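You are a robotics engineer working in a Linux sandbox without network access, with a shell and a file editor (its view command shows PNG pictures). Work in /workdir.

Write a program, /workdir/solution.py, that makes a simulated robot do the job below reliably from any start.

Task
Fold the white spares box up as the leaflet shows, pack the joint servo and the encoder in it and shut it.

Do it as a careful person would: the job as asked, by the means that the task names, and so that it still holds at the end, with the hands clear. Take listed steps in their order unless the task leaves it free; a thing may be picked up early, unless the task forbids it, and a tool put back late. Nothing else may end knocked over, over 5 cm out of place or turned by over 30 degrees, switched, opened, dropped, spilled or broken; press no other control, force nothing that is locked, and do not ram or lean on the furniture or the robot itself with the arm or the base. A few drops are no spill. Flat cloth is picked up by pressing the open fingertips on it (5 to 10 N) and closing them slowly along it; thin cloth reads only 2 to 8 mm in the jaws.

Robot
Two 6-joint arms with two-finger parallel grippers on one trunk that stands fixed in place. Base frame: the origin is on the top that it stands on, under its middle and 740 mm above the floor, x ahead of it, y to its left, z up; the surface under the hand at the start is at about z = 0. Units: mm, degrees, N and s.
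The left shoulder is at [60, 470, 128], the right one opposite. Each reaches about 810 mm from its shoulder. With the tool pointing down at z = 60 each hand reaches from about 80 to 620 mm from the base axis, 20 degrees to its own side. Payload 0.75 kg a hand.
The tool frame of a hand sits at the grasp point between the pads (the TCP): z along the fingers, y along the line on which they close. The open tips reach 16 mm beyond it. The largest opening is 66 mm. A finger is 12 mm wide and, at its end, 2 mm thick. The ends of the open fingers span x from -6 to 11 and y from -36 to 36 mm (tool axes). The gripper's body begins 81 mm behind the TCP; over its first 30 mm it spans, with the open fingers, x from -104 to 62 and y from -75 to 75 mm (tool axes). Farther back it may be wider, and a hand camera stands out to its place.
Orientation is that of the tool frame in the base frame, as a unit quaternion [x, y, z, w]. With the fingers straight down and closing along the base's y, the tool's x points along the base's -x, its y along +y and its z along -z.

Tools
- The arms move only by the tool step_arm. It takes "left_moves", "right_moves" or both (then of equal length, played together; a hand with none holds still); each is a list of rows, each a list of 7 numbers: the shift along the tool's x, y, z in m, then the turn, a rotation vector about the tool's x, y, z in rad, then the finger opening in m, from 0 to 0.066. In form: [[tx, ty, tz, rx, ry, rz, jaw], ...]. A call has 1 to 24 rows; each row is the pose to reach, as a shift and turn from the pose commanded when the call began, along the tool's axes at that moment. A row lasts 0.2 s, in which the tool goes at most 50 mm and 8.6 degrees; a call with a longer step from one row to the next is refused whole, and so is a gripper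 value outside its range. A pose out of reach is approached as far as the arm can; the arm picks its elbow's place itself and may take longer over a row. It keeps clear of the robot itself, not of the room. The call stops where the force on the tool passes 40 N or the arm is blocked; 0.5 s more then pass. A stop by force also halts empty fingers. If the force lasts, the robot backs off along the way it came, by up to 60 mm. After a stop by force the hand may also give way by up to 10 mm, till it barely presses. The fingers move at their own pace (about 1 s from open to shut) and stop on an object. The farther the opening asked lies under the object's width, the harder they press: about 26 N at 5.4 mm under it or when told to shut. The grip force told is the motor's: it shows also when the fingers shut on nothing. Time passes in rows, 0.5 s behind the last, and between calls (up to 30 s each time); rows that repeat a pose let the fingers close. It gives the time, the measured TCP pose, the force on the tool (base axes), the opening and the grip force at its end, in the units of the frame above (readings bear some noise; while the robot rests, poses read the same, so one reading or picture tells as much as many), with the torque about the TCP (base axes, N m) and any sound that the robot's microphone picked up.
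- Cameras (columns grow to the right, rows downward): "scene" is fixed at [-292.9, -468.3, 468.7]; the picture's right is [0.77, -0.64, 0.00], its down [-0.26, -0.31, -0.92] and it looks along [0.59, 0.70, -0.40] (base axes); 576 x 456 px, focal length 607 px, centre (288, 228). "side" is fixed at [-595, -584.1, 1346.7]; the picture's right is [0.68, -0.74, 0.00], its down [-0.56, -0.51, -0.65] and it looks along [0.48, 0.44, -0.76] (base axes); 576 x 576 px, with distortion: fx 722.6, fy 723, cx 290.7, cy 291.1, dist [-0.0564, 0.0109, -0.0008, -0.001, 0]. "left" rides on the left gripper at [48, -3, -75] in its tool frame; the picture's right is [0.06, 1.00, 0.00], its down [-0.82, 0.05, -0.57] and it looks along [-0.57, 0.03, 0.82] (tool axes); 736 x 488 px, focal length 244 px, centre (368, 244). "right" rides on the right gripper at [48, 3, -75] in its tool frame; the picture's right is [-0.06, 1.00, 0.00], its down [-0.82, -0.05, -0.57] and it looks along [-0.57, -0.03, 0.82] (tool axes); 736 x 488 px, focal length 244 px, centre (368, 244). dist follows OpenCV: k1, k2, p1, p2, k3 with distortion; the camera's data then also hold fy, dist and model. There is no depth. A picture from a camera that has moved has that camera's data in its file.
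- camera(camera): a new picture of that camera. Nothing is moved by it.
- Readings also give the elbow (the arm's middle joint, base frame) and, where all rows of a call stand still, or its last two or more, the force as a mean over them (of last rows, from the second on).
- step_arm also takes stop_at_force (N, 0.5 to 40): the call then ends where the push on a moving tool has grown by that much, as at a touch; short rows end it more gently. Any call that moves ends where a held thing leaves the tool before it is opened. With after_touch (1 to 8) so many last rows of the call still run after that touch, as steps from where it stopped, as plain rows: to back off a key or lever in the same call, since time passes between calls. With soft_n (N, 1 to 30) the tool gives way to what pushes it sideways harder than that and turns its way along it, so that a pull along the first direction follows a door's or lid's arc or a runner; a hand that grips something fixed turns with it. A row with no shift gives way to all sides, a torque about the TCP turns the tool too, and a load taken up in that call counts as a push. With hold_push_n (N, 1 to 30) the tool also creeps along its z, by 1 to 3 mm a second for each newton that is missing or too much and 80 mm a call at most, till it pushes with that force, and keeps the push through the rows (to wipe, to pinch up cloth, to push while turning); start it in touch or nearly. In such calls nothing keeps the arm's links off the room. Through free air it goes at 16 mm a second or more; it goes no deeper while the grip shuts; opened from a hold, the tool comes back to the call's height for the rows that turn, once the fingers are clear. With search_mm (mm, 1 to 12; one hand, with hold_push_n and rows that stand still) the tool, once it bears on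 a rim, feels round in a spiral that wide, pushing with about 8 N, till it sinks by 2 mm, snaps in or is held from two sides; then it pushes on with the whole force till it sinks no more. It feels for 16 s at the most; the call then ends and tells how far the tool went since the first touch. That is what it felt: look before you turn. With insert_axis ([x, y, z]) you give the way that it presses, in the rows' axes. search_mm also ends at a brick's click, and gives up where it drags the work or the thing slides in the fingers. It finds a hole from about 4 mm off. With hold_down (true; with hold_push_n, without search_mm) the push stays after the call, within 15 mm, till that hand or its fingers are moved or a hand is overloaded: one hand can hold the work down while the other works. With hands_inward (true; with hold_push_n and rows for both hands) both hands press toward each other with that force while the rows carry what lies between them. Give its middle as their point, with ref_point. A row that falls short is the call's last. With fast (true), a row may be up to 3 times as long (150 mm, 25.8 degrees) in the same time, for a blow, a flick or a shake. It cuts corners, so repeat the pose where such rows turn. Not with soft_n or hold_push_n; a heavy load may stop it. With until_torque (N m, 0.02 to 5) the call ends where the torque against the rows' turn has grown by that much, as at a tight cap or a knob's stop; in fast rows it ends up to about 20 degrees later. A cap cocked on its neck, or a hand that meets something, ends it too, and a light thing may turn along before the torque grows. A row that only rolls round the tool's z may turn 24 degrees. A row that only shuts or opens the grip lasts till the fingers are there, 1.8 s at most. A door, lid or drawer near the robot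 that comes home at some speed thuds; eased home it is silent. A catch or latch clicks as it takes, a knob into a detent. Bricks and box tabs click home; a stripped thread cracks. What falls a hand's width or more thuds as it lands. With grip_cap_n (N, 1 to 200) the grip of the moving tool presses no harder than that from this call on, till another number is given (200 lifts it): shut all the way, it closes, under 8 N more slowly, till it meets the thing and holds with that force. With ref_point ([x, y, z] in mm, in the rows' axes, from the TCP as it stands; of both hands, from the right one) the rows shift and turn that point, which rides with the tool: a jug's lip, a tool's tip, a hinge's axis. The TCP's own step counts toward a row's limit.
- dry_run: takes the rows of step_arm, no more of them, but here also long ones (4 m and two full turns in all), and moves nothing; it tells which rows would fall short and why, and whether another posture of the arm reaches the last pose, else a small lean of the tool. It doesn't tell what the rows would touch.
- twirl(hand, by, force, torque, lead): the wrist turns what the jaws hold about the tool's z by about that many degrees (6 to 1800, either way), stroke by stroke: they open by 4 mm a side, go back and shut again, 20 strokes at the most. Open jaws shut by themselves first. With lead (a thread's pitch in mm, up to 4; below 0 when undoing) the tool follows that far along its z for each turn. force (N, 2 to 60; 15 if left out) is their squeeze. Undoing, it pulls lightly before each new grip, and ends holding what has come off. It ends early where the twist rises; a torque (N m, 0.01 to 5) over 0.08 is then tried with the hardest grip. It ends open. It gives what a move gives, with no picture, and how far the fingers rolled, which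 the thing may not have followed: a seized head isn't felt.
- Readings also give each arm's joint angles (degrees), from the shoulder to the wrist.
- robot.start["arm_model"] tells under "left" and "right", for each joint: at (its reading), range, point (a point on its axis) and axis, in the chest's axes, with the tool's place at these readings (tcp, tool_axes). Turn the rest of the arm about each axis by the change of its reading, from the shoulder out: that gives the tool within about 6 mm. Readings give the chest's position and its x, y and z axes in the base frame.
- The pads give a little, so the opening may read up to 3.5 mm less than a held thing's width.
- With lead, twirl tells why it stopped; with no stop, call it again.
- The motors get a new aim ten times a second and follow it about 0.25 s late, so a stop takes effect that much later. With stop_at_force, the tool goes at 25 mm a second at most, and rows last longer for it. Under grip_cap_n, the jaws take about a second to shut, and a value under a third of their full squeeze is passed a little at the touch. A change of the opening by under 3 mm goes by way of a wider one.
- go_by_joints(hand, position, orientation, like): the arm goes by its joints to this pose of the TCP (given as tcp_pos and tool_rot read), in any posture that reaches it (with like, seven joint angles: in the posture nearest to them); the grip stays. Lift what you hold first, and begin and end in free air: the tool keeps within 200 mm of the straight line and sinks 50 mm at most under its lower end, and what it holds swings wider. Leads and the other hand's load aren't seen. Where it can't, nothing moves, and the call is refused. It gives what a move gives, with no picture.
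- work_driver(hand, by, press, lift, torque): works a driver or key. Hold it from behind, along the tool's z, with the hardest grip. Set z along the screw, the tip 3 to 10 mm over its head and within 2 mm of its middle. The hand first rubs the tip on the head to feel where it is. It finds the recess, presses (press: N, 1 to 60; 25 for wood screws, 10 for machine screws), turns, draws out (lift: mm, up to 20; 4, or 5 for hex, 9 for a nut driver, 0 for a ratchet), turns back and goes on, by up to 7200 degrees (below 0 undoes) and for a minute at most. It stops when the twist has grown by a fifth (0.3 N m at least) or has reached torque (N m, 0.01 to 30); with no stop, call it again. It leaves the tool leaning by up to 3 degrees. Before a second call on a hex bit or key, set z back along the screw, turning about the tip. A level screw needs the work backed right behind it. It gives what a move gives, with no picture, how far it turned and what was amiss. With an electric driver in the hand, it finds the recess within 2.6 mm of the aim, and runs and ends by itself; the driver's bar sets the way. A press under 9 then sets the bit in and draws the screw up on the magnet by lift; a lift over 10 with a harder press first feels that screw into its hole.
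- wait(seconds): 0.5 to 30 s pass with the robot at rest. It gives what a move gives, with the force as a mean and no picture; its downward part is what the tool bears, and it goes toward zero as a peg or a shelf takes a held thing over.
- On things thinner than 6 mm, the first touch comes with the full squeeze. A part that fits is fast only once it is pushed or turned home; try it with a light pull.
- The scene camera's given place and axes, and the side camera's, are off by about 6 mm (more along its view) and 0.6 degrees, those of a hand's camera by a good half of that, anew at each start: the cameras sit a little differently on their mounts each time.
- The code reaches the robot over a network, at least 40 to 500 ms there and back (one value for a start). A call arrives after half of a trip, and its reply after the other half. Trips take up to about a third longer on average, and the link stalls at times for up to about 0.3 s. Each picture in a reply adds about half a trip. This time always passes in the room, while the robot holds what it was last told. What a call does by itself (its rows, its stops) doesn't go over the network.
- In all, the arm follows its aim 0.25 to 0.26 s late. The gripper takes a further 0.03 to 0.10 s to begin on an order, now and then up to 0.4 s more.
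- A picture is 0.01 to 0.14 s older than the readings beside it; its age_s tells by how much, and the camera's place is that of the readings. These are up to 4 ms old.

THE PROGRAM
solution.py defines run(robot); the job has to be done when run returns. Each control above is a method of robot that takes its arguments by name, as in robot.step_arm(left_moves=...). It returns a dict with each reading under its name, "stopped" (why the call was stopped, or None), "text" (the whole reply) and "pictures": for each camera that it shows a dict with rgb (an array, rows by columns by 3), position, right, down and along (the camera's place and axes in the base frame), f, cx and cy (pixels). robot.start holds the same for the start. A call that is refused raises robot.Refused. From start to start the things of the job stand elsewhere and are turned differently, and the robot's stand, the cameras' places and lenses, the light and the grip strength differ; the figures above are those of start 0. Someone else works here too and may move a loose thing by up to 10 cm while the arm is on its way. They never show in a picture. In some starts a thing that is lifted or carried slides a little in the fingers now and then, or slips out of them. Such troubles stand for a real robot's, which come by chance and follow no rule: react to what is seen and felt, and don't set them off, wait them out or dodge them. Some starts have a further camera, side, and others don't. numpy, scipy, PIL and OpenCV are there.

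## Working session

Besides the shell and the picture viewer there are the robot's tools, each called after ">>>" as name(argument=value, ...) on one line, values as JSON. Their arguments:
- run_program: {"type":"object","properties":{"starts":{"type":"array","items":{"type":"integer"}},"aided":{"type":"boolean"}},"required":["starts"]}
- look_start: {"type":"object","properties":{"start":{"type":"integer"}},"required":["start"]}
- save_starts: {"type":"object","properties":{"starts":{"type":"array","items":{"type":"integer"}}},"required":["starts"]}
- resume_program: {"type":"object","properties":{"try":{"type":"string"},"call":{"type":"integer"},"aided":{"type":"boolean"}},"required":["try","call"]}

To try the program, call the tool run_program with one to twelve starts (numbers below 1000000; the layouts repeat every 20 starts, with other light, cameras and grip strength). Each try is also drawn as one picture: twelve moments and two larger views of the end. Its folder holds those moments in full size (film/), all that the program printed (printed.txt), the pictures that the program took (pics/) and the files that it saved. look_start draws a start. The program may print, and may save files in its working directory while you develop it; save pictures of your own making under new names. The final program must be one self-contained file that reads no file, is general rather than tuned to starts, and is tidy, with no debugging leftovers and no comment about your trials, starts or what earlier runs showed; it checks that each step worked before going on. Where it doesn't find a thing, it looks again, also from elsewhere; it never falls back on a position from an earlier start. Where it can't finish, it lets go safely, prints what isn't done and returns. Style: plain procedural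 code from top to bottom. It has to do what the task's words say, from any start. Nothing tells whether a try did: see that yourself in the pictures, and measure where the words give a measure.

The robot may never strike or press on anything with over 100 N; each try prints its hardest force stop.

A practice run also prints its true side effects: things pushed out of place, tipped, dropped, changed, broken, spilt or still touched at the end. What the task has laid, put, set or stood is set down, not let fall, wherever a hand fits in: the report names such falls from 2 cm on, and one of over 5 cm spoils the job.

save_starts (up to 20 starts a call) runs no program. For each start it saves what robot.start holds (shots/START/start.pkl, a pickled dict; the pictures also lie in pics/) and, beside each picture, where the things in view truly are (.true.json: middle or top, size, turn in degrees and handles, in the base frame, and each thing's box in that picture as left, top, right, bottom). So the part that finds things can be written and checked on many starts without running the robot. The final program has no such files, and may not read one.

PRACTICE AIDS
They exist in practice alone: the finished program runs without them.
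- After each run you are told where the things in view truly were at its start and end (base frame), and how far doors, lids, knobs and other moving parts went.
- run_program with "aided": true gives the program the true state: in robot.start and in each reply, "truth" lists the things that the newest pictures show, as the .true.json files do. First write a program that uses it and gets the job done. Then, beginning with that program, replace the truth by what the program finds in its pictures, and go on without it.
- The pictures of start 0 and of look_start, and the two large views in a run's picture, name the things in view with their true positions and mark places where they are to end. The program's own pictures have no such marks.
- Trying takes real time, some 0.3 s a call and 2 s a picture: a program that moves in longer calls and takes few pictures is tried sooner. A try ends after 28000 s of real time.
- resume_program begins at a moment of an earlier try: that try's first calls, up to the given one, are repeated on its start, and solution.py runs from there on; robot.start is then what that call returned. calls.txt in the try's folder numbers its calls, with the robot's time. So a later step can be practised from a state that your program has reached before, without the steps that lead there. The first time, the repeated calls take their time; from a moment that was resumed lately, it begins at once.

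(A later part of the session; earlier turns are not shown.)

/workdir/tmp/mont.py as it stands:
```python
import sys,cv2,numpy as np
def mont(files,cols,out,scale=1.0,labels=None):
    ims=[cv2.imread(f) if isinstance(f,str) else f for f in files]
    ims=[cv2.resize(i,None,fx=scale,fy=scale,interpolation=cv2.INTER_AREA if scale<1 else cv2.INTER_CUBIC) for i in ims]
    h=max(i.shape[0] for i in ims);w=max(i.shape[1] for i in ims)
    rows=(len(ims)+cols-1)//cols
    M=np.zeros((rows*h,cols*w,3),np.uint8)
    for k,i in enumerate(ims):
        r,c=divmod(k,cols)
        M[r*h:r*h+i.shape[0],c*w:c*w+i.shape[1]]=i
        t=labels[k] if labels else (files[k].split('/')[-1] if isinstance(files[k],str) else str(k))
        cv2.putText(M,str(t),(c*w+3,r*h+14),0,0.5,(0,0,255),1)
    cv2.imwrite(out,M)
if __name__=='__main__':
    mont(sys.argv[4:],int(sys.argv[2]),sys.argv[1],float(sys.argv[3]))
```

>>> run_program(starts=[513,514,515,517,518,519])

```text
start 513: the program ran to its end; ended at 864 s after 385 calls; force stops 0; side effects: none; picture: runs/077_start513/film.png
truly, at the start (base frame, mm): white spares box middle [282.0, 136.0, 2.0], turned -9.0 degrees; joint servo middle [205.0, -172.0, 10.0], turned -24.0 degrees; white spares box inside top [282.0, 138.0, 3.0], turned -9.0 degrees; encoder middle [345.0, -124.0, 10.0], turned -59.0 degrees; white spares box right back ear middle [399.0, 225.0, 2.0], turned to 0.0 degrees (shut 90.0, open 0.0); white spares box back wall middle [299.0, 241.0, 2.0], turned to -0.0 degrees (shut 90.0, open 0.0); white spares box right front ear middle [365.0, 14.0, 2.0], turned to -0.0 degrees (shut 90.0, open 0.0); white spares box inner wall middle [257.0, -24.0, 2.0], turned to 0.0 degrees (shut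 90.0, open 0.0); white spares box wall top middle [261.0, 4.0, 2.0], turned to -0.0 degrees (shut 90.0, open 0.0); white spares box right side middle [382.0, 120.0, 2.0], turned to -0.0 degrees (shut 90.0, open 0.0); white spares box right lid wing middle [405.0, 330.0, 2.0], turned to 0.0 degrees (shut 90.0, open 0.0); white spares box front wall middle [265.0, 31.0, 2.0], turned to -0.0 degrees (shut 90.0, open 0.0); white spares box lid middle [315.0, 341.0, 2.0], turned to 0.0 degrees (shut 90.0, open 0.0); white spares box left back ear middle [199.0, 256.0, 2.0], turned to 0.0 degrees (shut 90.0, open 0.0); white spares box left side middle [182.0, 152.0, 2.0], turned to -0.0 degrees (shut 90.0, open 0.0); white spares box left lid wing middle [226.0, 358.0, 2.0], turned to 0.0 degrees (shut 90.0, open 0.0)
truly, at the end (base frame, mm): white spares box middle [207.0, 39.0, 2.0], turned 3.0 degrees; joint servo middle [244.0, 45.0, 13.0], turned -86.0 degrees; white spares box inside top [207.0, 40.0, 3.0], turned 3.0 degrees; encoder middle [177.0, 41.0, 13.0], turned -85.0 degrees; white spares box wall top middle [212.0, -40.0, 51.0], turned to 89.0 degrees (shut 90.0, open 0.0); white spares box lid flap middle [211.0, -32.0, 33.0], turned to 87.7 degrees (shut 90.0, open 0.0); white spares box front wall middle [212.0, -43.0, 26.0], turned to 89.4 degrees (shut 90.0, open 0.0); white spares box inner wall middle [212.0, -36.0, 26.0], turned to 90.1 degrees (shut 90.0, open 0.0); white spares box right front ear middle [259.0, -37.0, 26.0], turned to 89.6 degrees (shut 90.0, open 0.0); white spares box left front ear middle [165.0, -43.0, 26.0], turned to 89.6 degrees (shut 90.0, open 0.0); white spares box back wall middle [202.0, 121.0, 26.0], turned to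 87.3 degrees (shut 90.0, open 0.0); white spares box lid middle [207.0, 46.0, 52.0], turned to 91.8 degrees (shut 90.0, open 0.0); white spares box left back ear middle [154.0, 114.0, 26.0], turned to 89.4 degrees (shut 90.0, open 0.0); white spares box right lid wing middle [280.0, 47.0, 33.0], turned to 87.9 degrees (shut 90.0, open 0.0); white spares box right side middle [284.0, 43.0, 26.0], turned to 90.0 degrees (shut 90.0, open 0.0); white spares box left lid wing middle [135.0, 38.0, 33.0], turned to 88.1 degrees (shut 90.0, open 0.0)
truly, parts that move: white spares box right back ear turns from 90 (shut) to 0 (open) degrees: 0 at the start, -75.1 to 154.2 on the way, 89.4 at the end; white spares box back wall turns from 90 (shut) to 0 (open) degrees: -0 at the start, -0.1 to 90.5 on the way, 87.3 at the end; white spares box right front ear turns from 90 (shut) to 0 (open) degrees: -0 at the start, -75.1 to 154.6 on the way, 89.6 at the end; white spares box inner wall turns from 90 (shut) to 0 (open) degrees: 0 at the start, -0.1 to 110 on the way, 90.1 at the end; white spares box wall top turns from 90 (shut) to 0 (open) degrees: -0 at the start, -0.4 to 96.8 on the way, 89 at the end; white spares box right side turns from 90 (shut) to 0 (open) degrees: -0 at the start, -0 to 159.9 on the way, 90 at the end; white spares box right lid wing turns from 90 (shut) to 0 (open) degrees: 0 at the start, 0 to 150.4 on the way, 87.9 at the end; white spares box front wall turns from 90 (shut) to 0 (open) degrees: -0 at the start, -0.2 to 90.7 on the way, 89.4 at the end
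The box is folded, packed and shut.

start 514: the program ran to its end; ended at 845 s after 375 calls; force stops 1, the hardest at 40 N; side effects: none; picture: runs/077_start514/film.png
truly, at the start (base frame, mm): white spares box middle [201.0, -20.0, 2.0], turned 35.0 degrees; joint servo middle [212.0, -210.0, 10.0], turned 42.0 degrees; white spares box inside top [200.0, -19.0, 3.0], turned 35.0 degrees; encoder middle [411.0, -173.0, 10.0], turned 141.0 degrees; white spares box right side middle [284.0, 39.0, 2.0], turned to -0.0 degrees (shut 90.0, open 0.0); white spares box right front ear middle [346.0, -49.0, 2.0], turned to -0.0 degrees (shut 90.0, open 0.0); white spares box right back ear middle [222.0, 125.0, 2.0], turned to 0.0 degrees (shut 90.0, open 0.0); white spares box front wall middle [263.0, -107.0, 2.0], turned to -0.0 degrees (shut 90.0, open 0.0); red patch lead middle [317.0, -341.0, 3.0]; white spares box wall top middle [279.0, -129.0, 2.0], turned to -0.0 degrees (shut 90.0, open 0.0); yellow patch lead middle [402.0, -341.0, 3.0]; white spares box inner wall middle [295.0, -152.0, 2.0], turned to 0.0 degrees (shut 90.0, open 0.0); leaflet middle [624.0, 97.0, 133.0], turned -89.0 degrees; white spares box back wall middle [140.0, 67.0, 2.0], turned to -0.0 degrees (shut 90.0, open 0.0); red banana plug middle [337.0, -443.0, 6.0], turned -100.0 degrees; red banana plug middle [297.0, -443.0, 6.0], turned -100.0 degrees
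truly, at the end (base frame, mm): white spares box middle [211.0, 36.0, 2.0], turned 4.0 degrees; joint servo middle [238.0, 42.0, 13.0], turned 93.0 degrees; white spares box inside top [211.0, 38.0, 3.0], turned 4.0 degrees; encoder middle [175.0, 38.0, 13.0], turned 67.0 degrees; white spares box wall top middle [217.0, -42.0, 51.0], turned to 89.5 degrees (shut 90.0, open 0.0); white spares box lid flap middle [216.0, -34.0, 31.0], turned to 87.1 degrees (shut 90.0, open 0.0); white spares box front wall middle [217.0, -45.0, 26.0], turned to 89.4 degrees (shut 90.0, open 0.0); white spares box inner wall middle [216.0, -38.0, 26.0], turned to 89.6 degrees (shut 90.0, open 0.0); white spares box back wall middle [205.0, 119.0, 26.0], turned to 87.4 degrees (shut 90.0, open 0.0); white spares box left front ear middle [170.0, -45.0, 26.0], turned to 89.6 degrees (shut 90.0, open 0.0); white spares box right back ear middle [255.0, 118.0, 26.0], turned to 89.4 degrees (shut 90.0, open 0.0); white spares box left back ear middle [157.0, 111.0, 26.0], turned to 89.4 degrees (shut 90.0, open 0.0); white spares box lid middle [211.0, 43.0, 51.0], turned to 92.5 degrees (shut 90.0, open 0.0); white spares box right lid wing middle [283.0, 45.0, 32.0], turned to 87.8 degrees (shut 90.0, open 0.0); white spares box right side middle [288.0, 42.0, 26.0], turned to 89.7 degrees (shut 90.0, open 0.0); white spares box left lid wing middle [138.0, 35.0, 32.0], turned to 87.9 degrees (shut 90.0, open 0.0)
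truly, parts that move: white spares box right side turns from 90 (shut) to 0 (open) degrees: -0 at the start, -0 to 160.6 on the way, 89.7 at the end; white spares box right front ear turns from 90 (shut) to 0 (open) degrees: -0 at the start, -77.5 to 153.1 on the way, 89.6 at the end; white spares box right back ear turns from 90 (shut) to 0 (open) degrees: 0 at the start, -77.5 to 154 on the way, 89.4 at the end; white spares box front wall turns from 90 (shut) to 0 (open) degrees: -0 at the start, -0.1 to 91.3 on the way, 89.4 at the end; white spares box wall top turns from 90 (shut) to 0 (open) degrees: -0 at the start, -1.2 to 97.7 on the way, 89.5 at the end; white spares box inner wall turns from 90 (shut) to 0 (open) degrees: 0 at the start, -0.2 to 109.2 on the way, 89.6 at the end; white spares box back wall turns from 90 (shut) to 0 (open) degrees: -0 at the start, -0.1 to 90.5 on the way, 87.4 at the end; white spares box right lid wing turns from 90 (shut) to 0 (open) degrees: 0 at the start, 0 to 150.9 on the way, 87.8 at the end
while trying to roll the front wall over: stopped in row 5 (right hand): the force on the tool passed its limit at 40 N (the readings are from after the stop); the commanded pose is now the measured one
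trying again to roll the front wall over
The box is folded, packed and shut.

start 515: the program ran to its end; ended at 840 s after 378 calls; force stops 0; side effects: none; picture: runs/077_start515/film.png
truly, at the start (base frame, mm): white spares box middle [191.0, 21.0, 2.0], turned 14.0 degrees; joint servo middle [238.0, -209.0, 10.0], turned -150.0 degrees; white spares box inside top [191.0, 23.0, 3.0], turned 14.0 degrees; encoder middle [386.0, -186.0, 10.0], turned -92.0 degrees; white spares box right side middle [290.0, 46.0, 2.0], turned to -0.0 degrees (shut 90.0, open 0.0); leaflet middle [511.0, 142.0, 133.0], turned -84.0 degrees; white spares box right front ear middle [316.0, -58.0, 2.0], turned to -0.0 degrees (shut 90.0, open 0.0); white spares box right back ear middle [263.0, 149.0, 2.0], turned to 0.0 degrees (shut 90.0, open 0.0); white spares box front wall middle [218.0, -82.0, 2.0], turned to -0.0 degrees (shut 90.0, open 0.0); white spares box back wall middle [165.0, 124.0, 2.0], turned to -0.0 degrees (shut 90.0, open 0.0); white spares box wall top middle [225.0, -109.0, 2.0], turned to -0.0 degrees (shut 90.0, open 0.0); white spares box inner wall middle [231.0, -135.0, 2.0], turned to 0.0 degrees (shut 90.0, open 0.0); yellow patch lead middle [302.0, -341.0, 3.0]; blue patch lead middle [387.0, -342.0, 3.0]; white spares box right lid wing middle [228.0, 248.0, 2.0], turned to 0.0 degrees (shut 90.0, open 0.0); red patch lead middle [217.0, -341.0, 3.0]
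truly, at the end (base frame, mm): white spares box middle [201.0, 34.0, 2.0], turned 6.0 degrees; joint servo middle [238.0, 40.0, 13.0], turned -84.0 degrees; white spares box inside top [201.0, 36.0, 3.0], turned 6.0 degrees; encoder middle [162.0, 34.0, 13.0], turned 94.0 degrees; white spares box wall top middle [209.0, -44.0, 50.0], turned to 91.3 degrees (shut 90.0, open 0.0); white spares box lid flap middle [208.0, -36.0, 32.0], turned to 87.4 degrees (shut 90.0, open 0.0); white spares box front wall middle [209.0, -47.0, 26.0], turned to 89.4 degrees (shut 90.0, open 0.0); white spares box inner wall middle [209.0, -40.0, 26.0], turned to 87.9 degrees (shut 90.0, open 0.0); white spares box right front ear middle [256.0, -39.0, 26.0], turned to 89.6 degrees (shut 90.0, open 0.0); white spares box left front ear middle [162.0, -48.0, 26.0], turned to 89.6 degrees (shut 90.0, open 0.0); white spares box back wall middle [193.0, 117.0, 26.0], turned to 87.4 degrees (shut 90.0, open 0.0); white spares box right back ear middle [243.0, 117.0, 26.0], turned to 89.4 degrees (shut 90.0, open 0.0); white spares box lid middle [201.0, 41.0, 51.0], turned to 92.1 degrees (shut 90.0, open 0.0); white spares box left back ear middle [145.0, 108.0, 26.0], turned to 89.4 degrees (shut 90.0, open 0.0); white spares box right lid wing middle [273.0, 45.0, 32.0], turned to 87.9 degrees (shut 90.0, open 0.0); white spares box right side middle [278.0, 42.0, 26.0], turned to 90.0 degrees (shut 90.0, open 0.0)
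truly, parts that move: white spares box right side turns from 90 (shut) to 0 (open) degrees: -0 at the start, -0 to 159.9 on the way, 90 at the end; white spares box right front ear turns from 90 (shut) to 0 (open) degrees: -0 at the start, -75.3 to 152.7 on the way, 89.6 at the end; white spares box right back ear turns from 90 (shut) to 0 (open) degrees: 0 at the start, -75.3 to 154.7 on the way, 89.4 at the end; white spares box front wall turns from 90 (shut) to 0 (open) degrees: -0 at the start, -0.1 to 91.3 on the way, 89.4 at the end; white spares box back wall turns from 90 (shut) to 0 (open) degrees: -0 at the start, -0.1 to 90.5 on the way, 87.4 at the end; white spares box wall top turns from 90 (shut) to 0 (open) degrees: -0 at the start, -0.7 to 97.4 on the way, 91.3 at the end; white spares box inner wall turns from 90 (shut) to 0 (open) degrees: 0 at the start, -0.1 to 109.3 on the way, 87.9 at the end; white spares box right lid wing turns from 90 (shut) to 0 (open) degrees: 0 at the start, 0 to 150.2 on the way, 87.9 at the end
while trying to pack the encoder: the encoder isn't in the fingers
trying again to pack the encoder
The box is folded, packed and shut.

start 517: the program ran to its end; ended at 989 s after 386 calls; force stops 0; side effects: none; picture: runs/077_start517/film.png
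truly, at the start (base frame, mm): white spares box middle [317.0, 139.0, 2.0], turned 22.0 degrees; joint servo middle [217.0, -92.0, 10.0], turned 4.0 degrees; white spares box inside top [316.0, 140.0, 3.0], turned 22.0 degrees; encoder middle [330.0, -153.0, 10.0], turned -61.0 degrees; white spares box front wall middle [356.0, 40.0, 2.0], turned to -0.0 degrees (shut 90.0, open 0.0); white spares box right side middle [410.0, 177.0, 2.0], turned to -0.0 degrees (shut 90.0, open 0.0); white spares box left side middle [223.0, 101.0, 2.0], turned to -0.0 degrees (shut 90.0, open 0.0); white spares box wall top middle [367.0, 14.0, 2.0], turned to -0.0 degrees (shut 90.0, open 0.0); white spares box back wall middle [277.0, 237.0, 2.0], turned to -0.0 degrees (shut 90.0, open 0.0); white spares box right front ear middle [451.0, 77.0, 2.0], turned to -0.0 degrees (shut 90.0, open 0.0); white spares box inner wall middle [377.0, -11.0, 2.0], turned to 0.0 degrees (shut 90.0, open 0.0); white spares box left front ear middle [263.0, 1.0, 2.0], turned to -0.0 degrees (shut 90.0, open 0.0); red patch lead middle [317.0, -291.0, 3.0]; leaflet middle [578.0, 149.0, 133.0], turned -87.0 degrees; white spares box right back ear middle [371.0, 274.0, 2.0], turned to 0.0 degrees (shut 90.0, open 0.0); white spares box left back ear middle [183.0, 199.0, 2.0], turned to 0.0 degrees (shut 90.0, open 0.0)
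truly, at the end (base frame, mm): white spares box middle [209.0, 34.0, 2.0], turned 3.0 degrees; joint servo middle [234.0, 38.0, 13.0], turned 93.0 degrees; white spares box inside top [209.0, 36.0, 3.0], turned 3.0 degrees; encoder middle [180.0, 34.0, 13.0], turned -88.0 degrees; white spares box wall top middle [214.0, -44.0, 51.0], turned to 90.0 degrees (shut 90.0, open 0.0); white spares box lid flap middle [214.0, -36.0, 34.0], turned to 88.0 degrees (shut 90.0, open 0.0); white spares box front wall middle [214.0, -48.0, 26.0], turned to 89.4 degrees (shut 90.0, open 0.0); white spares box inner wall middle [214.0, -41.0, 26.0], turned to 89.2 degrees (shut 90.0, open 0.0); white spares box right front ear middle [261.0, -41.0, 26.0], turned to 89.6 degrees (shut 90.0, open 0.0); white spares box left front ear middle [167.0, -47.0, 26.0], turned to 89.6 degrees (shut 90.0, open 0.0); white spares box back wall middle [205.0, 117.0, 26.0], turned to 87.3 degrees (shut 90.0, open 0.0); white spares box right back ear middle [254.0, 115.0, 26.0], turned to 89.4 degrees (shut 90.0, open 0.0); white spares box lid middle [209.0, 41.0, 52.0], turned to 91.4 degrees (shut 90.0, open 0.0); white spares box left back ear middle [156.0, 110.0, 26.0], turned to 89.5 degrees (shut 90.0, open 0.0); white spares box right lid wing middle [282.0, 42.0, 33.0], turned to 88.4 degrees (shut 90.0, open 0.0); white spares box right side middle [286.0, 39.0, 26.0], turned to 90.4 degrees (shut 90.0, open 0.0)
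truly, parts that move: white spares box front wall turns from 90 (shut) to 0 (open) degrees: -0 at the start, -0.1 to 91.1 on the way, 89.4 at the end; white spares box right side turns from 90 (shut) to 0 (open) degrees: -0 at the start, -0 to 159.9 on the way, 90.4 at the end; white spares box left side turns from 90 (shut) to 0 (open) degrees: -0 at the start, -0 to 157.2 on the way, 90.5 at the end; white spares box wall top turns from 90 (shut) to 0 (open) degrees: -0 at the start, -0.2 to 97.4 on the way, 90 at the end; white spares box back wall turns from 90 (shut) to 0 (open) degrees: -0 at the start, -0.2 to 90.5 on the way, 87.3 at the end; white spares box right front ear turns from 90 (shut) to 0 (open) degrees: -0 at the start, -75.4 to 154.6 on the way, 89.6 at the end; white spares box inner wall turns from 90 (shut) to 0 (open) degrees: 0 at the start, 0 to 109.7 on the way, 89.2 at the end; white spares box left front ear turns from 90 (shut) to 0 (open) degrees: -0 at the start, -66.7 to 154.8 on the way, 89.6 at the end
The box is folded, packed and shut.

start 518: the program ran to its end; ended at 901 s after 375 calls; force stops 0; side effects: none; picture: runs/077_start518/film.png
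truly, at the start (base frame, mm): white spares box middle [201.0, 115.0, 2.0], turned 30.0 degrees; joint servo middle [246.0, -125.0, 10.0], turned 55.0 degrees; white spares box inside top [200.0, 116.0, 3.0], turned 30.0 degrees; encoder middle [469.0, -108.0, 10.0], turned 116.0 degrees; white spares box right front ear middle [342.0, 73.0, 2.0], turned to -0.0 degrees (shut 90.0, open 0.0); white spares box right side middle [288.0, 166.0, 2.0], turned to -0.0 degrees (shut 90.0, open 0.0); white spares box front wall middle [254.0, 23.0, 2.0], turned to -0.0 degrees (shut 90.0, open 0.0); red patch lead middle [317.0, -241.0, 3.0]; white spares box wall top middle [268.0, -1.0, 2.0], turned to -0.0 degrees (shut 90.0, open 0.0); white spares box inner wall middle [282.0, -25.0, 2.0], turned to 0.0 degrees (shut 90.0, open 0.0); yellow patch lead middle [402.0, -241.0, 3.0]; white spares box right back ear middle [235.0, 257.0, 2.0], turned to 0.0 degrees (shut 90.0, open 0.0); leaflet middle [592.0, 188.0, 133.0], turned -93.0 degrees; red banana plug middle [297.0, -343.0, 6.0], turned -100.0 degrees; red banana plug middle [337.0, -343.0, 6.0], turned -100.0 degrees; white spares box back wall middle [147.0, 207.0, 2.0], turned to -0.0 degrees (shut 90.0, open 0.0)
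truly, at the end (base frame, mm): white spares box middle [215.0, 27.0, 2.0], turned 2.0 degrees; joint servo middle [240.0, 30.0, 13.0], turned 92.0 degrees; white spares box inside top [215.0, 29.0, 3.0], turned 2.0 degrees; encoder middle [189.0, 29.0, 13.0], turned -90.0 degrees; white spares box wall top middle [217.0, -51.0, 51.0], turned to 90.2 degrees (shut 90.0, open 0.0); white spares box lid flap middle [217.0, -43.0, 32.0], turned to 87.6 degrees (shut 90.0, open 0.0); white spares box front wall middle [217.0, -54.0, 26.0], turned to 89.4 degrees (shut 90.0, open 0.0); white spares box right front ear middle [264.0, -50.0, 26.0], turned to 89.6 degrees (shut 90.0, open 0.0); white spares box inner wall middle [217.0, -47.0, 26.0], turned to 89.0 degrees (shut 90.0, open 0.0); white spares box back wall middle [212.0, 110.0, 26.0], turned to 87.4 degrees (shut 90.0, open 0.0); white spares box left front ear middle [170.0, -52.0, 26.0], turned to 89.6 degrees (shut 90.0, open 0.0); white spares box right back ear middle [261.0, 107.0, 26.0], turned to 89.4 degrees (shut 90.0, open 0.0); white spares box lid middle [215.0, 35.0, 51.0], turned to 92.0 degrees (shut 90.0, open 0.0); white spares box left back ear middle [163.0, 104.0, 26.0], turned to 89.4 degrees (shut 90.0, open 0.0); white spares box right lid wing middle [287.0, 33.0, 33.0], turned to 88.0 degrees (shut 90.0, open 0.0); white spares box right side middle [291.0, 30.0, 26.0], turned to 90.2 degrees (shut 90.0, open 0.0)
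truly, parts that move: white spares box right front ear turns from 90 (shut) to 0 (open) degrees: -0 at the start, -75 to 153.5 on the way, 89.6 at the end; white spares box right side turns from 90 (shut) to 0 (open) degrees: -0 at the start, -0 to 159.8 on the way, 90.2 at the end; white spares box front wall turns from 90 (shut) to 0 (open) degrees: -0 at the start, -0.1 to 90.9 on the way, 89.4 at the end; white spares box wall top turns from 90 (shut) to 0 (open) degrees: -0 at the start, -0.6 to 97.3 on the way, 90.2 at the end; white spares box inner wall turns from 90 (shut) to 0 (open) degrees: 0 at the start, 0 to 109.5 on the way, 89 at the end; white spares box right back ear turns from 90 (shut) to 0 (open) degrees: 0 at the start, -75 to 154.3 on the way, 89.4 at the end; white spares box back wall turns from 90 (shut) to 0 (open) degrees: -0 at the start, -0.1 to 90.5 on the way, 87.4 at the end; white spares box right lid wing turns from 90 (shut) to 0 (open) degrees: 0 at the start, 0 to 150.7 on the way, 88 at the end
while trying to pack the encoder: the encoder isn't in the fingers
trying again to pack the encoder
The box is folded, packed and shut.

start 519: the program ran to its end; ended at 823 s after 358 calls; force stops 0; side effects: none; picture: runs/077_start519/film.png
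truly, at the start (base frame, mm): white spares box middle [176.0, 86.0, 2.0], turned -39.0 degrees; joint servo middle [149.0, -111.0, 10.0], turned -98.0 degrees; white spares box inside top [177.0, 88.0, 3.0], turned -39.0 degrees; encoder middle [417.0, -134.0, 10.0], turned -10.0 degrees; leaflet middle [522.0, 184.0, 133.0], turned -91.0 degrees; white spares box right lid wing middle [379.0, 192.0, 2.0], turned to 0.0 degrees (shut 90.0, open 0.0); white spares box lid middle [307.0, 247.0, 2.0], turned to 0.0 degrees (shut 90.0, open 0.0); white spares box right back ear middle [321.0, 105.0, 2.0], turned to 0.0 degrees (shut 90.0, open 0.0); white spares box lid flap middle [367.0, 322.0, 2.0], turned to 0.0 degrees (shut 90.0, open 0.0); yellow patch lead middle [352.0, -291.0, 3.0]; white spares box back wall middle [243.0, 169.0, 2.0], turned to -0.0 degrees (shut 90.0, open 0.0); red patch lead middle [267.0, -291.0, 3.0]; white spares box right front ear middle [186.0, -61.0, 2.0], turned to -0.0 degrees (shut 90.0, open 0.0); white spares box left lid wing middle [238.0, 307.0, 2.0], turned to 0.0 degrees (shut 90.0, open 0.0); blue patch lead middle [437.0, -292.0, 3.0]; white spares box right side middle [254.0, 23.0, 2.0], turned to -0.0 degrees (shut 90.0, open 0.0)
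truly, at the end (base frame, mm): white spares box middle [211.0, 33.0, 2.0], turned 2.0 degrees; joint servo middle [248.0, 35.0, 13.0], turned -88.0 degrees; white spares box inside top [211.0, 35.0, 3.0], turned 2.0 degrees; encoder middle [184.0, 31.0, 13.0], turned -88.0 degrees; white spares box wall top middle [214.0, -46.0, 51.0], turned to 90.1 degrees (shut 90.0, open 0.0); white spares box lid flap middle [214.0, -37.0, 31.0], turned to 87.2 degrees (shut 90.0, open 0.0); white spares box front wall middle [214.0, -49.0, 26.0], turned to 89.4 degrees (shut 90.0, open 0.0); white spares box right front ear middle [262.0, -44.0, 26.0], turned to 89.6 degrees (shut 90.0, open 0.0); white spares box inner wall middle [214.0, -42.0, 26.0], turned to 89.1 degrees (shut 90.0, open 0.0); white spares box back wall middle [208.0, 116.0, 26.0], turned to 87.4 degrees (shut 90.0, open 0.0); white spares box left front ear middle [167.0, -47.0, 26.0], turned to 89.6 degrees (shut 90.0, open 0.0); white spares box right back ear middle [257.0, 113.0, 26.0], turned to 89.4 degrees (shut 90.0, open 0.0); white spares box lid middle [211.0, 40.0, 51.0], turned to 92.3 degrees (shut 90.0, open 0.0); white spares box left back ear middle [159.0, 109.0, 26.0], turned to 89.4 degrees (shut 90.0, open 0.0); white spares box right lid wing middle [284.0, 40.0, 32.0], turned to 87.8 degrees (shut 90.0, open 0.0); white spares box right side middle [288.0, 36.0, 26.0], turned to 89.7 degrees (shut 90.0, open 0.0)
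truly, parts that move: white spares box right lid wing turns from 90 (shut) to 0 (open) degrees: 0 at the start, 0 to 150.3 on the way, 87.8 at the end; white spares box lid turns from 90 (shut) to 0 (open) degrees: 0 at the start, -1.7 to 92.3 on the way, 92.3 at the end; white spares box right back ear turns from 90 (shut) to 0 (open) degrees: 0 at the start, -75.6 to 153.9 on the way, 89.4 at the end; white spares box lid flap turns from 90 (shut) to 0 (open) degrees: 0 at the start, -16.6 to 94.8 on the way, 87.2 at the end; white spares box back wall turns from 90 (shut) to 0 (open) degrees: -0 at the start, -0.1 to 90.5 on the way, 87.4 at the end; white spares box right front ear turns from 90 (shut) to 0 (open) degrees: -0 at the start, -75.6 to 152.7 on the way, 89.6 at the end; white spares box left lid wing turns from 90 (shut) to 0 (open) degrees: 0 at the start, 0 to 150 on the way, 87.9 at the end; white spares box right side turns from 90 (shut) to 0 (open) degrees: -0 at the start, -0 to 160 on the way, 89.7 at the end
The box is folded, packed and shut.
```

```bash
cd /workdir
cmp solution.py tmp/solution_075.py && echo same
python - <<'E'
import glob,sys
sys.path.insert(0,'tmp')
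from mont import mont
ds=sorted(glob.glob('runs/07[567]_start5*'),key=lambda d:d[-3:])
fs=[sorted(glob.glob(d+'/film/11_*'))[0] for d in ds]
mont(fs,5,'tmp/ends_5xx.png',0.62,[d[-3:] for d in ds])
for d in ds: print(d[-3:], open(d+'/printed.txt').read().replace('\n',' | '))
E
grep -n -i -E "force|left the|thud|slip" runs/077_start514/calls.txt | head -20; head -5 runs/077_start514/calls.txt
```

```text
same
500 while trying to pack the encoder: the encoder isn't in the fingers | trying again to pack the encoder | The box is folded, packed and shut. | 
501 while trying to pack the servo: the servo isn't in the fingers | trying again to pack the servo | The box is folded, packed and shut. | 
502 The box is folded, packed and shut. | 
503 The box is folded, packed and shut. | 
504 setting the encoder aside: the encoder isn't in the fingers | The box is folded, packed and shut. | 
505 The box is folded, packed and shut. | 
506 The box is folded, packed and shut. | 
507 The box is folded, packed and shut. | 
508 The box is folded, packed and shut. | 
509 The box is folded, packed and shut. | 
510 while trying to pack the servo: the servo isn't in the fingers | trying again to pack the servo | The box is folded, packed and shut. | 
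511 setting the servo aside: the servo isn't in the fingers | while trying to raise the back wall: row 16 (row 16: the arm would meet the robot's body; short by 3.0 mm and 0.0 degrees) | trying again to raise the back wall | The box is folded, packed and shut. | 
512 The box is folded, packed and shut. | 
513 The box is folded, packed and shut. | 
514 while trying to roll the front wall over: stopped in row 5 (right hand): the force on the tool passed its limit at 40 N (the readings are from after the stop); the commanded pose is now the measured one | trying again to roll the front wall over | The box is folded, packed and shut. | 
515 while trying to pack the encoder: the encoder isn't in the fingers | trying again to pack the encoder | The box is folded, packed and shut. | 
516 while trying to pack the servo: the servo isn't in the fingers | trying again to pack the servo | The box is folded, packed and shut. | 
517 The box is folded, packed and shut. | 
518 while trying to pack the encoder: the encoder isn't in the fingers | trying again to pack the encoder | The box is folded, packed and shut. | 
519 The box is folded, packed and shut. | 
1 0.8 s go_by_joints
2 1.6 s go_by_joints
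3 4.3 s step_arm
4 7.8 s step_arm
5 7.9 s camera
```

View /workdir/tmp/ends_5xx.png

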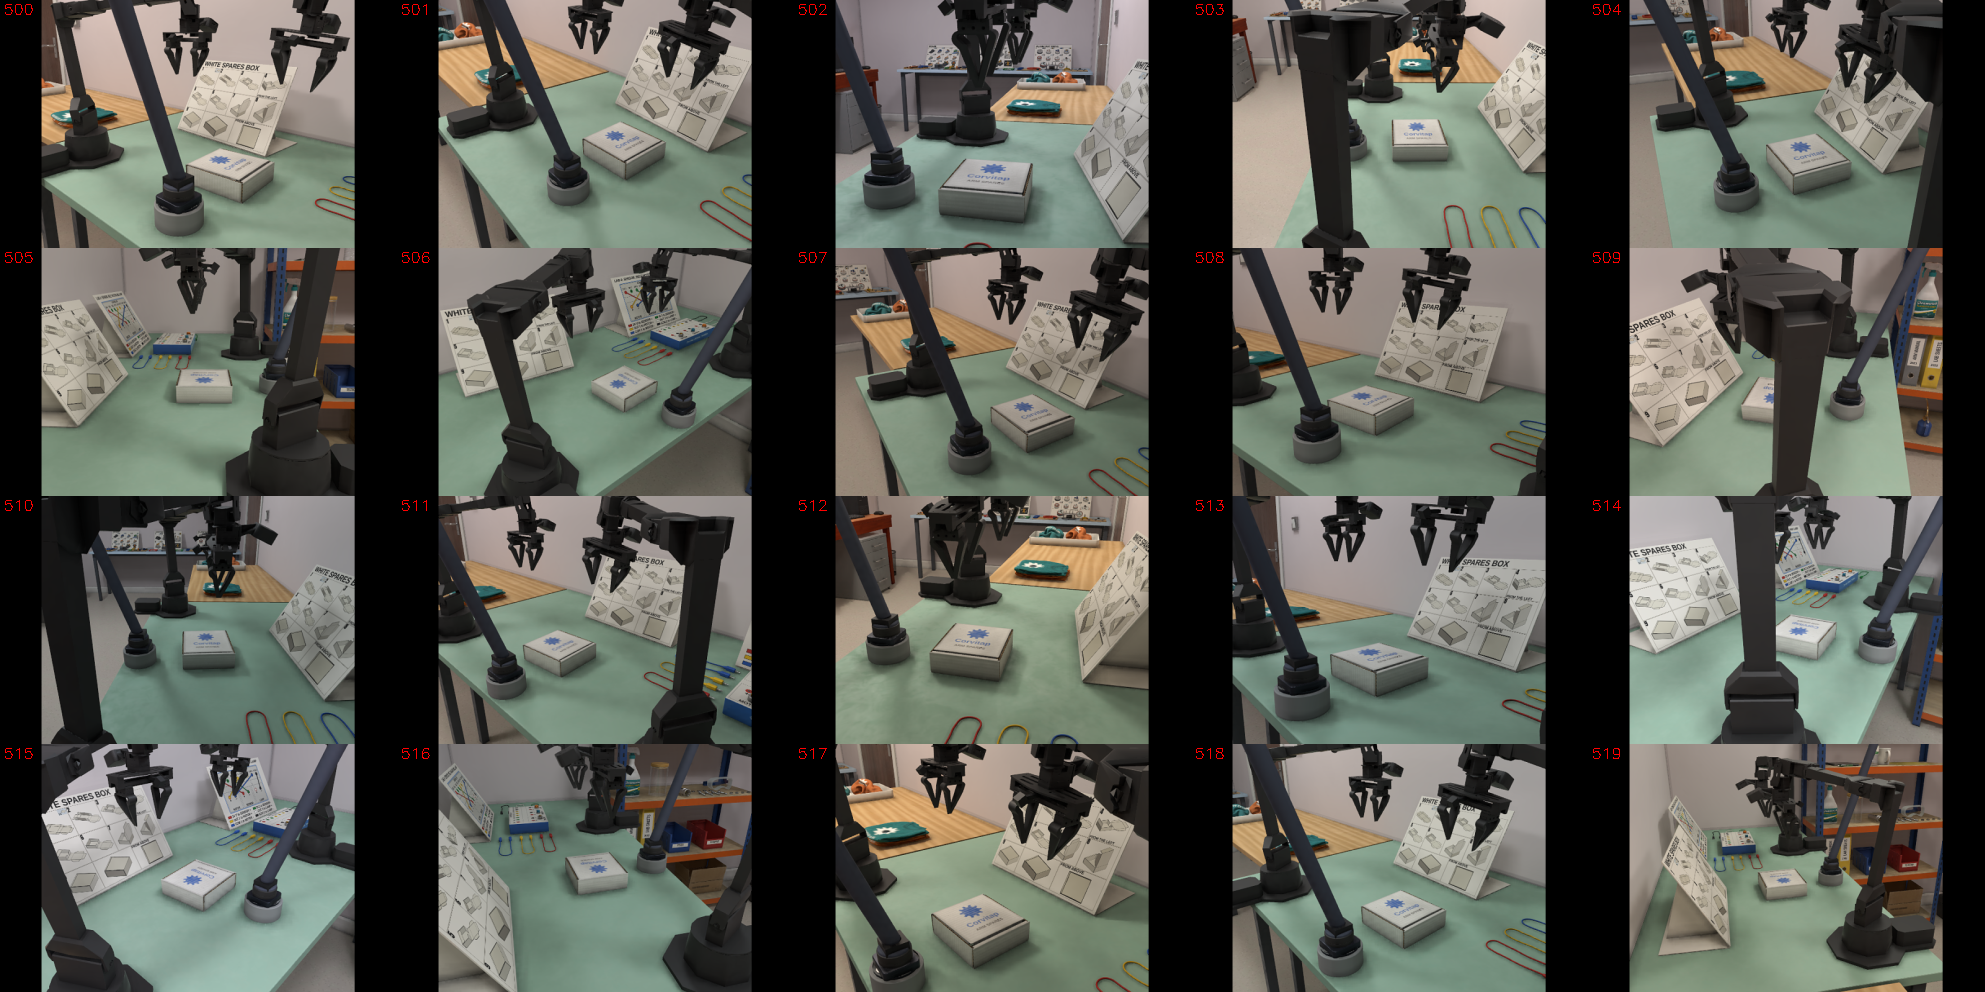

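View /workdir/runs/077_start514/film.png

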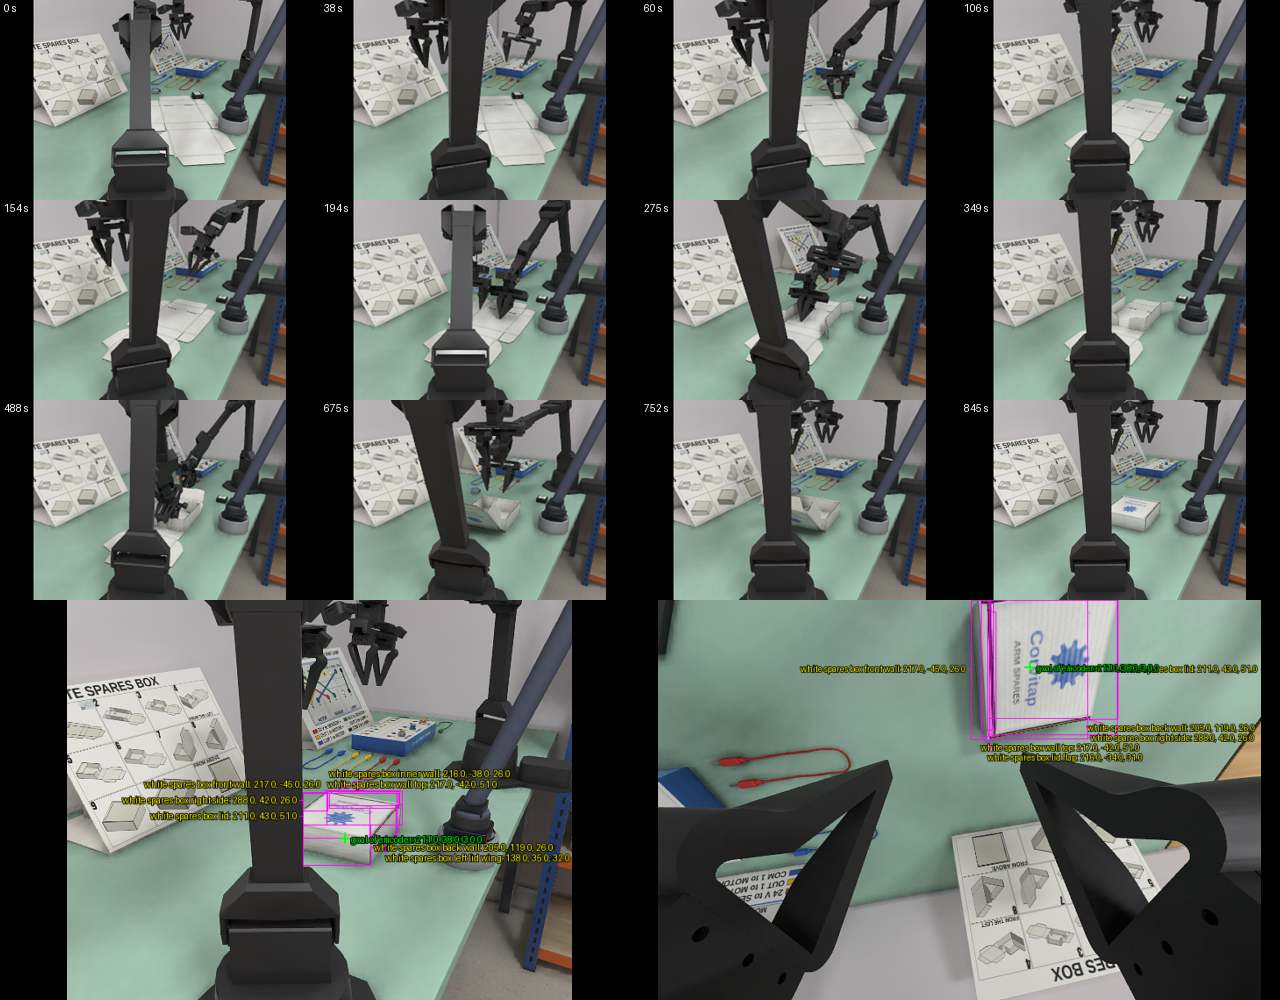

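```bash
cd /workdir; grep -n "isn't in the fingers" solution.py; n=$(grep -n "isn't in the fingers" solution.py | head -1 | cut -d: -f1); sed -n "$((n-110)),$((n+90))p" solution.py
```

```text
1048:            raise Trouble(f"the {name} isn't in the fingers")
    grid = table_grid(2, (-60, -380), (400, 0)) + (box["p"][2] + 2) * Z
    coloured = np.nansum([from_above(view, colour, grid) > 0.5 for view in views for colour in ("warm", "blue")], 0) > 0
    covered = np.nansum([from_above(view, "table", grid) > 0.5 for view in views], 0) == 0
    known = np.min([np.linalg.norm((grid - part["p"])[..., :2], axis=-1) for part in items.values()], 0) < 50
    known |= cKDTree(outline(box["p"], box["yaw"])).query(grid)[0] < 10
    return grid[coloured & ~known], grid[(coloured | covered) & ~known]


# ---------------------------------------------------------------- both hands

# Where the box is folded, and the height of its walls.
WORK_X, WORK_Y = 207.0, 40.0
WALL = 48.9


def spoke(degrees):
    return np.array([np.cos(np.radians(degrees)), np.sin(np.radians(degrees))])


def other(hand):
    return HANDS[1 - HANDS.index(hand)]


def back_off(robot):
    """Both hands set down what they carry, let go and draw back from wherever they are."""
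    def attempt(hand, places, jaw, speed, **options):
        path = within_reach(hand, [(p, tip_pose(hand)[1], jaw, speed, np.zeros(3)) for p in places])
        try:
            if path:
                move(robot, hand, *path, **options)
        except Trouble as trouble:
            print("drawing back:", trouble)

    if "grasp" in state:
        state["failed grasps"].append(state.pop("grasp"))
    for hand in HANDS:
        if arms[hand]["jaw"] == 0 and arms[hand]["width"] > 15:
            attempt(hand, [tip_pose(hand)[0] * [1, 1, 0] + 7 * Z], 0, 25, stop_at_force=12)
        tip, R = tip_pose(hand)
        if tip[2] < 230:
            jaw = min(66, arms[hand]["width"] + 14)
            attempt(hand, [tip] * 3, jaw, 80)
            attempt(hand, [tip - 50 * R[:, 2], (tip - 60 * R[:, 2]) * [1, 1, 0] + 240 * Z], jaw, 80)


# ---------------------------------------------------------------- the two parts

def short_of(place):
    """Where the right hand has room to turn on its way to a place."""
    return np.array([np.clip(place[0], 135, 310), min(place[1], 20), 130])


def grasp_for(part):
    """The place, turn and pitch of the handiest grasp on a part that is clear of other things and has not failed yet."""
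    grip = part["p"] - 2 * (part["name"] == "servo") * turn(Z, part["yaw"])[:, 1] + (box["p"][2] + 6) * Z
    ring = np.array([[*(27 * spoke(a)), 20] for a in range(0, 360, 10)])
    things = np.vstack([outline(box["p"], box["yaw"])] + [items[name]["p"] + ring for name in items if name != part["name"]])
    slants = (0, 25, -25, 50, -50) if part["name"] == "encoder" else (0, 90)
    options, nearest = [], cKDTree(things).query
    for slant, side, pitch in product(slants, (90, -90), (0, -20, 17, -35)):
        yaw = (part["yaw"] + side + slant + 180) % 360 - 180
        R = posture(yaw) @ turn(Y, pitch)
        x, y, z = ((things - grip) @ R).T
        crowding = np.min([10 - 0.3 * z - abs(x), 38 - 0.36 * z - abs(y), -z], 0).max(initial=0)
        crowding += max(0, 25 - min(leeway("right", grip, R), nearest(grip + (HULL - TIP) @ R.T)[0].min()))
        failures = sum(np.linalg.norm(p - grip) < 15 and abs(R[:, 1] @ Q[:, 1]) > 0.98 for p, Q in state["failed grasps"])
        awkwardness = abs(yaw) / 180 + abs(pitch) / 15 + (pitch > 0) + abs(slant) / 25
        options.append((awkwardness + crowding / 2 + 4 * failures, R, pitch))
    for _, R, pitch in sorted(options, key=lambda option: option[0]):
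        if all(has_room("right", (p, R), max(355, grip[0] + 30), 0) for p in (grip, grip + 70 * Z, short_of(grip))):
            return grip, R, pitch
    raise Trouble(f"the hand has no room to take the {part['name']}")


def go_above(robot, grip, R):
    state["grasp"] = grip, R
    tip, turned = tip_pose("right")
    if np.linalg.norm((grip - tip)[:2]) > 30 or np.degrees(np.linalg.norm(to_vector(R @ turned.T))) > 30:
        move(robot, "right", (short_of(grip), R, 66, 150, np.zeros(3)))
    move(robot, "right", (grip + 70 * Z, R, 66, 120, np.zeros(3)))


def hover_over(robot, name):
    """Goes after a part with the open hand till a new picture, from above it or from elsewhere, shows it where expected."""
    for _ in range(5):
        expected = items[name]
        go_above(robot, *grasp_for(expected)[:2])
        seen = [part for part in spot_part([photograph(robot, "right")], name, expected["patterns"])
                if np.linalg.norm(part["p"] - expected["p"]) < 130]
        if seen:
            items[name] = seen[0]
        else:
            tip, R = tip_pose("right")
            move(robot, "right", (short_of(tip), R, 66, 150, np.zeros(3)))
            find_parts(robot, [name])
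        if np.linalg.norm(items[name]["p"] - expected["p"]) < 10:
            return
    raise Trouble(f"the {name} doesn't stay where it was seen")


def carry(robot, name, way, place, R_place):
    """Picks up the part under the hand, carries it by some places, turning it after the first, and sets it down."""
    grip, R, pitch = grasp_for(items[name])
    # A hand that leans farther than this would meet the box's wall.
    R_place = R_place @ turn(Y, max(pitch, -25))
    place = place + 6 * Z
    none = np.zeros(3)

    def holds():
        if not 15 < arms["right"]["width"] < 58:
            raise Trouble(f"the {name} isn't in the fingers")

    go_above(robot, grip, R)
    items[name]["seen"] = False
    move(robot, "right", (grip + 40 * Z, R, 66, 80, none), (grip, R, 66, 40, none))
    if tip_pose("right")[0][2] > grip[2] + 7:
        raise Trouble(f"the fingers don't get down beside the {name}")
    move(robot, "right", *[(grip, R, 0, 40, none)] * 5, grip_cap_n=200)
    holds()
    del state["grasp"]
    legs = [[(grip + 30 * Z, R, 0, 60, none)],
            [(p + 6 * Z, R_place if k else R, 0, 90, none) for k, p in enumerate(way[:2])],
            [(p + 6 * Z, R_place, 0, 90, none) for p in way[2:]]]
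    for leg in filter(None, legs):
        try:
            move(robot, "right", *leg)
        finally:
            items[name]["p"] = tip_pose("right")[0] * [1, 1, 0]
        holds()
    move(robot, "right", (place + 12 * Z, R_place, 0, 70, none), (place, R_place, 0, 25, none), (place, R_place, 0, 25, -2 * Z))
    jaw = min(66, arms["right"]["width"] + 16)
    move(robot, "right", *[(place, R_place, jaw, 25, none)] * 4,
         (place + 25 * Z, R_place, jaw, 50, none), (place + 110 * Z, R_place, jaw, 150, none))


def work_place():
    """Where the box is to stand: clear of the leads while the front strip lies flat, then where the lid is handiest."""
    return np.array([WORK_X, WORK_Y if state.get("latched") else state["clear y"], box["p"][2]])


def way_to_work_place():
    count = int(2 + abs(box["yaw"]) / 8 + np.linalg.norm(box["p"] - work_place()) / 60)
    return [(box["p"] + s * (work_place() - box["p"]), (1 - s) * box["yaw"]) for s in np.linspace(0, 1, count)]


def in_the_way(p):
    """Whether a part at this place would be near the blank or on it, anywhere on its way to the work place."""
    return any(np.linalg.norm((outline(place, yaw) - p)[:, :2], axis=1).min() < 62
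               or (abs((p - place) @ turn(Z, yaw) - [0, 100, 0])[:2] < [80, 190]).all() for place, yaw in way_to_work_place())


def make_room(robot):
    """Picks a work place clear of the leads, and sets the parts aside where they lie in the way of the blank."""
    for _ in range(9):
        coloured, taken = map_table(find_parts(robot, PARTS))
        if "clear y" not in state:
            needs = [y + (215 if abs(x - WORK_X) < 95 else 160) for x, y, _ in coloured if abs(x - WORK_X) < 140]
            state["clear y"] = min(sorted(needs + [WORK_Y] * 5)[-5], 110)
        blocking = [name for name in PARTS if in_the_way(items[name]["p"])]
        if not blocking:
            return
        name = min(blocking, key=lambda name: items[name]["p"][1])
        spots = [np.array([x, y, box["p"][2]]) for x, y in product(range(20, 300, 20), range(-300, -130, 20))]
        spots = [p for p in sorted(spots, key=lambda p: np.linalg.norm(p - [130, -200, 0]))
                 if (np.linalg.norm(taken - p, axis=1) < 55).sum() < 10 and has_room("right", (p, posture()))
                 and all(np.linalg.norm(p - items[n]["p"]) > 85 for n in PARTS if n != name)]
        spot = next((p for p in spots if not any(in_the_way(p + margin) for margin in (10 * X, 10 * Y))), None)
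        if spot is None:
            raise Trouble(f"there is no free place to set the {name} aside")
        try:
            hover_over(robot, name)
            carry(robot, name, [(3 * items[name]["p"] + spot) / 4 + 30 * Z, spot + 30 * Z], spot, posture())
        except Trouble as trouble:
            print(f"setting the {name} aside:", trouble)
            back_off(robot)
    raise Trouble("the parts could not be set aside")


def is_packed(name):
    """Whether a part was last seen in the box: the servo to one side of it, the encoder beside the servo."""
    x, y, _ = abs(in_box(items[name]["p"]))
    apart = np.linalg.norm(items["servo"]["p"] - items["encoder"]["p"]) > 39
    return items[name]["seen"] and max(x, y) < 48 and (x > 22 if name == "servo" else apart)


def pack(robot):
    """Puts the next part into the box."""
    name = next(name for name in PARTS if not is_packed(name))
    move(robot, "left", parked("left"))
    hover_over(robot, name)
    if is_packed(name):
        return
    x = 31 if name == "servo" else -32 * np.sign(in_box(items["servo"]["p"])[0])
    start, place, front = items[name]["p"], *(box["p"] + box["R"] @ p for p in ([x, 0, CARD], [x, -140, 0]))
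    if (abs(in_box(start)) < 75).all():
        way = [start + 33 * Z, place + 30 * Z]
    else:
        way = [np.array([start[0], min(start[1], front[1]), front[2] + 30]), front + 30 * Z, front + 62 * Z, place + 59 * Z]
    carry(robot, name, way, place, box["R"] @ posture())
```

```bash
cd /workdir; grep -n -i -E "truth|open\(|imwrite|pickle|# dev|debug|trial|earlier run|start [0-9]|TODO|log\(" solution.py | head; python -m pyflakes solution.py 2>&1 | head; grep -n "^import\|^from" solution.py; ls runs/076_start510/pics | tail -70 | tr '\n' ' '; tail -110 runs/076_start510/calls.txt | tr '\n' ';'
```

```text
454:        green, blue = np.log(light / rgb[..., 0]), np.log(rgb[..., 2] / light)
538:        logs = np.log(cv2.GaussianBlur(view["rgb"].astype(np.float32), (0, 0), 0.7) + 20)
python3.13: No module named pyflakes
10:import re
11:from itertools import combinations, product
13:import cv2
14:import numpy as np
15:from scipy.ndimage import gaussian_filter1d, map_coordinates, maximum_filter1d
16:from scipy.optimize import least_squares
17:from scipy.spatial import cKDTree
18:from scipy.spatial.transform import Rotation as Rot
299_right.json 299_right.png 301_left.json 301_left.png 302_right.json 302_right.png 313_left.json 313_left.png 314_right.json 314_right.png 316_left.json 316_left.png 317_right.json 317_right.png 337_left.json 337_left.png 338_right.json 338_right.png 340_left.json 340_left.png 341_right.json 341_right.png 352_left.json 352_left.png 353_right.json 353_right.png 355_left.json 355_left.png 356_right.json 356_right.png 360_right.json 360_right.png 368_left.json 368_left.png 369_right.json 369_right.png 371_left.json 371_left.png 372_right.json 372_right.png 376_right.json 376_right.png 379_right.json 379_right.png 390_left.json 390_left.png 391_right.json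 391_right.png 393_left.json 393_left.png 394_right.json 394_right.png 398_right.json 398_right.png 409_left.json 409_left.png 410_right.json 410_right.png 412_left.json 412_left.png 413_right.json 413_right.png 435_left.json 435_left.png 436_right.json 436_right.png 438_left.json 438_left.png 439_right.json 439_right.png 277 657.4 s step_arm;278 662.1 s wait;279 667.5 s step_arm;280 670.8 s step_arm;281 674.2 s step_arm;282 677.1 s step_arm;283 681.5 s step_arm;284 685.7 s step_arm;285 690.4 s wait;286 695.8 s step_arm;287 698.6 s step_arm;288 700.7 s step_arm;289 701.0 s camera;290 701.4 s camera;291 705.3 s step_arm;292 705.5 s camera;293 705.9 s camera;294 711.0 s step_arm;295 714.4 s step_arm;296 718.9 s step_arm;297 721.9 s step_arm;298 725.2 s step_arm;299 726.5 s wait;300 730.7 s step_arm;301 733.4 s step_arm;302 737.5 s step_arm;303 737.7 s camera;304 738.1 s camera;305 742.1 s step_arm;306 742.3 s camera;307 742.7 s camera;308 746.6 s step_arm;309 749.0 s step_arm;310 751.1 s step_arm;311 751.4 s camera;312 753.0 s step_arm;313 755.6 s step_arm;314 758.5 s step_arm;315 760.3 s step_arm;316 764.7 s step_arm;317 768.5 s step_arm;318 768.7 s camera;319 769.1 s camera;320 773.0 s step_arm;321 773.2 s camera;322 773.5 s camera;323 777.3 s step_arm;324 779.7 s step_arm;325 781.9 s step_arm;326 782.1 s camera;327 784.6 s step_arm;328 787.0 s step_arm;329 787.2 s camera;330 788.9 s step_arm;331 791.4 s step_arm;332 794.0 s step_arm;333 795.8 s step_arm;334 800.6 s step_arm;335 803.7 s step_arm;336 806.5 s step_arm;337 809.6 s step_arm;338 813.6 s step_arm;339 813.9 s camera;340 814.2 s camera;341 818.1 s step_arm;342 818.3 s camera;343 818.7 s camera;344 822.1 s step_arm;345 824.7 s step_arm;346 826.5 s step_arm;347 826.7 s camera;348 828.4 s step_arm;349 831.0 s step_arm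;350 833.5 s step_arm;351 835.2 s step_arm;352 838.2 s step_arm;353 841.3 s step_arm;354 844.0 s step_arm;355 847.2 s step_arm;356 851.0 s step_arm;357 851.2 s camera;358 851.5 s camera;359 855.4 s step_arm;360 855.6 s camera;361 856.0 s camera;362 861.5 s step_arm;363 866.5 s step_arm;364 871.9 s step_arm;365 873.8 s step_arm;366 877.0 s step_arm;367 878.8 s step_arm;368 880.1 s step_arm;369 881.7 s step_arm;370 883.4 s step_arm;371 884.8 s step_arm;372 886.5 s step_arm;373 888.4 s step_arm;374 889.9 s step_arm;375 891.4 s step_arm;376 894.5 s step_arm;377 896.1 s step_arm;378 901.8 s wait;379 904.4 s step_arm;380 906.9 s step_arm;381 910.9 s step_arm;382 911.1 s camera;383 911.5 s camera;384 915.4 s step_arm;385 915.6 s camera;386 916.0 s camera;
```

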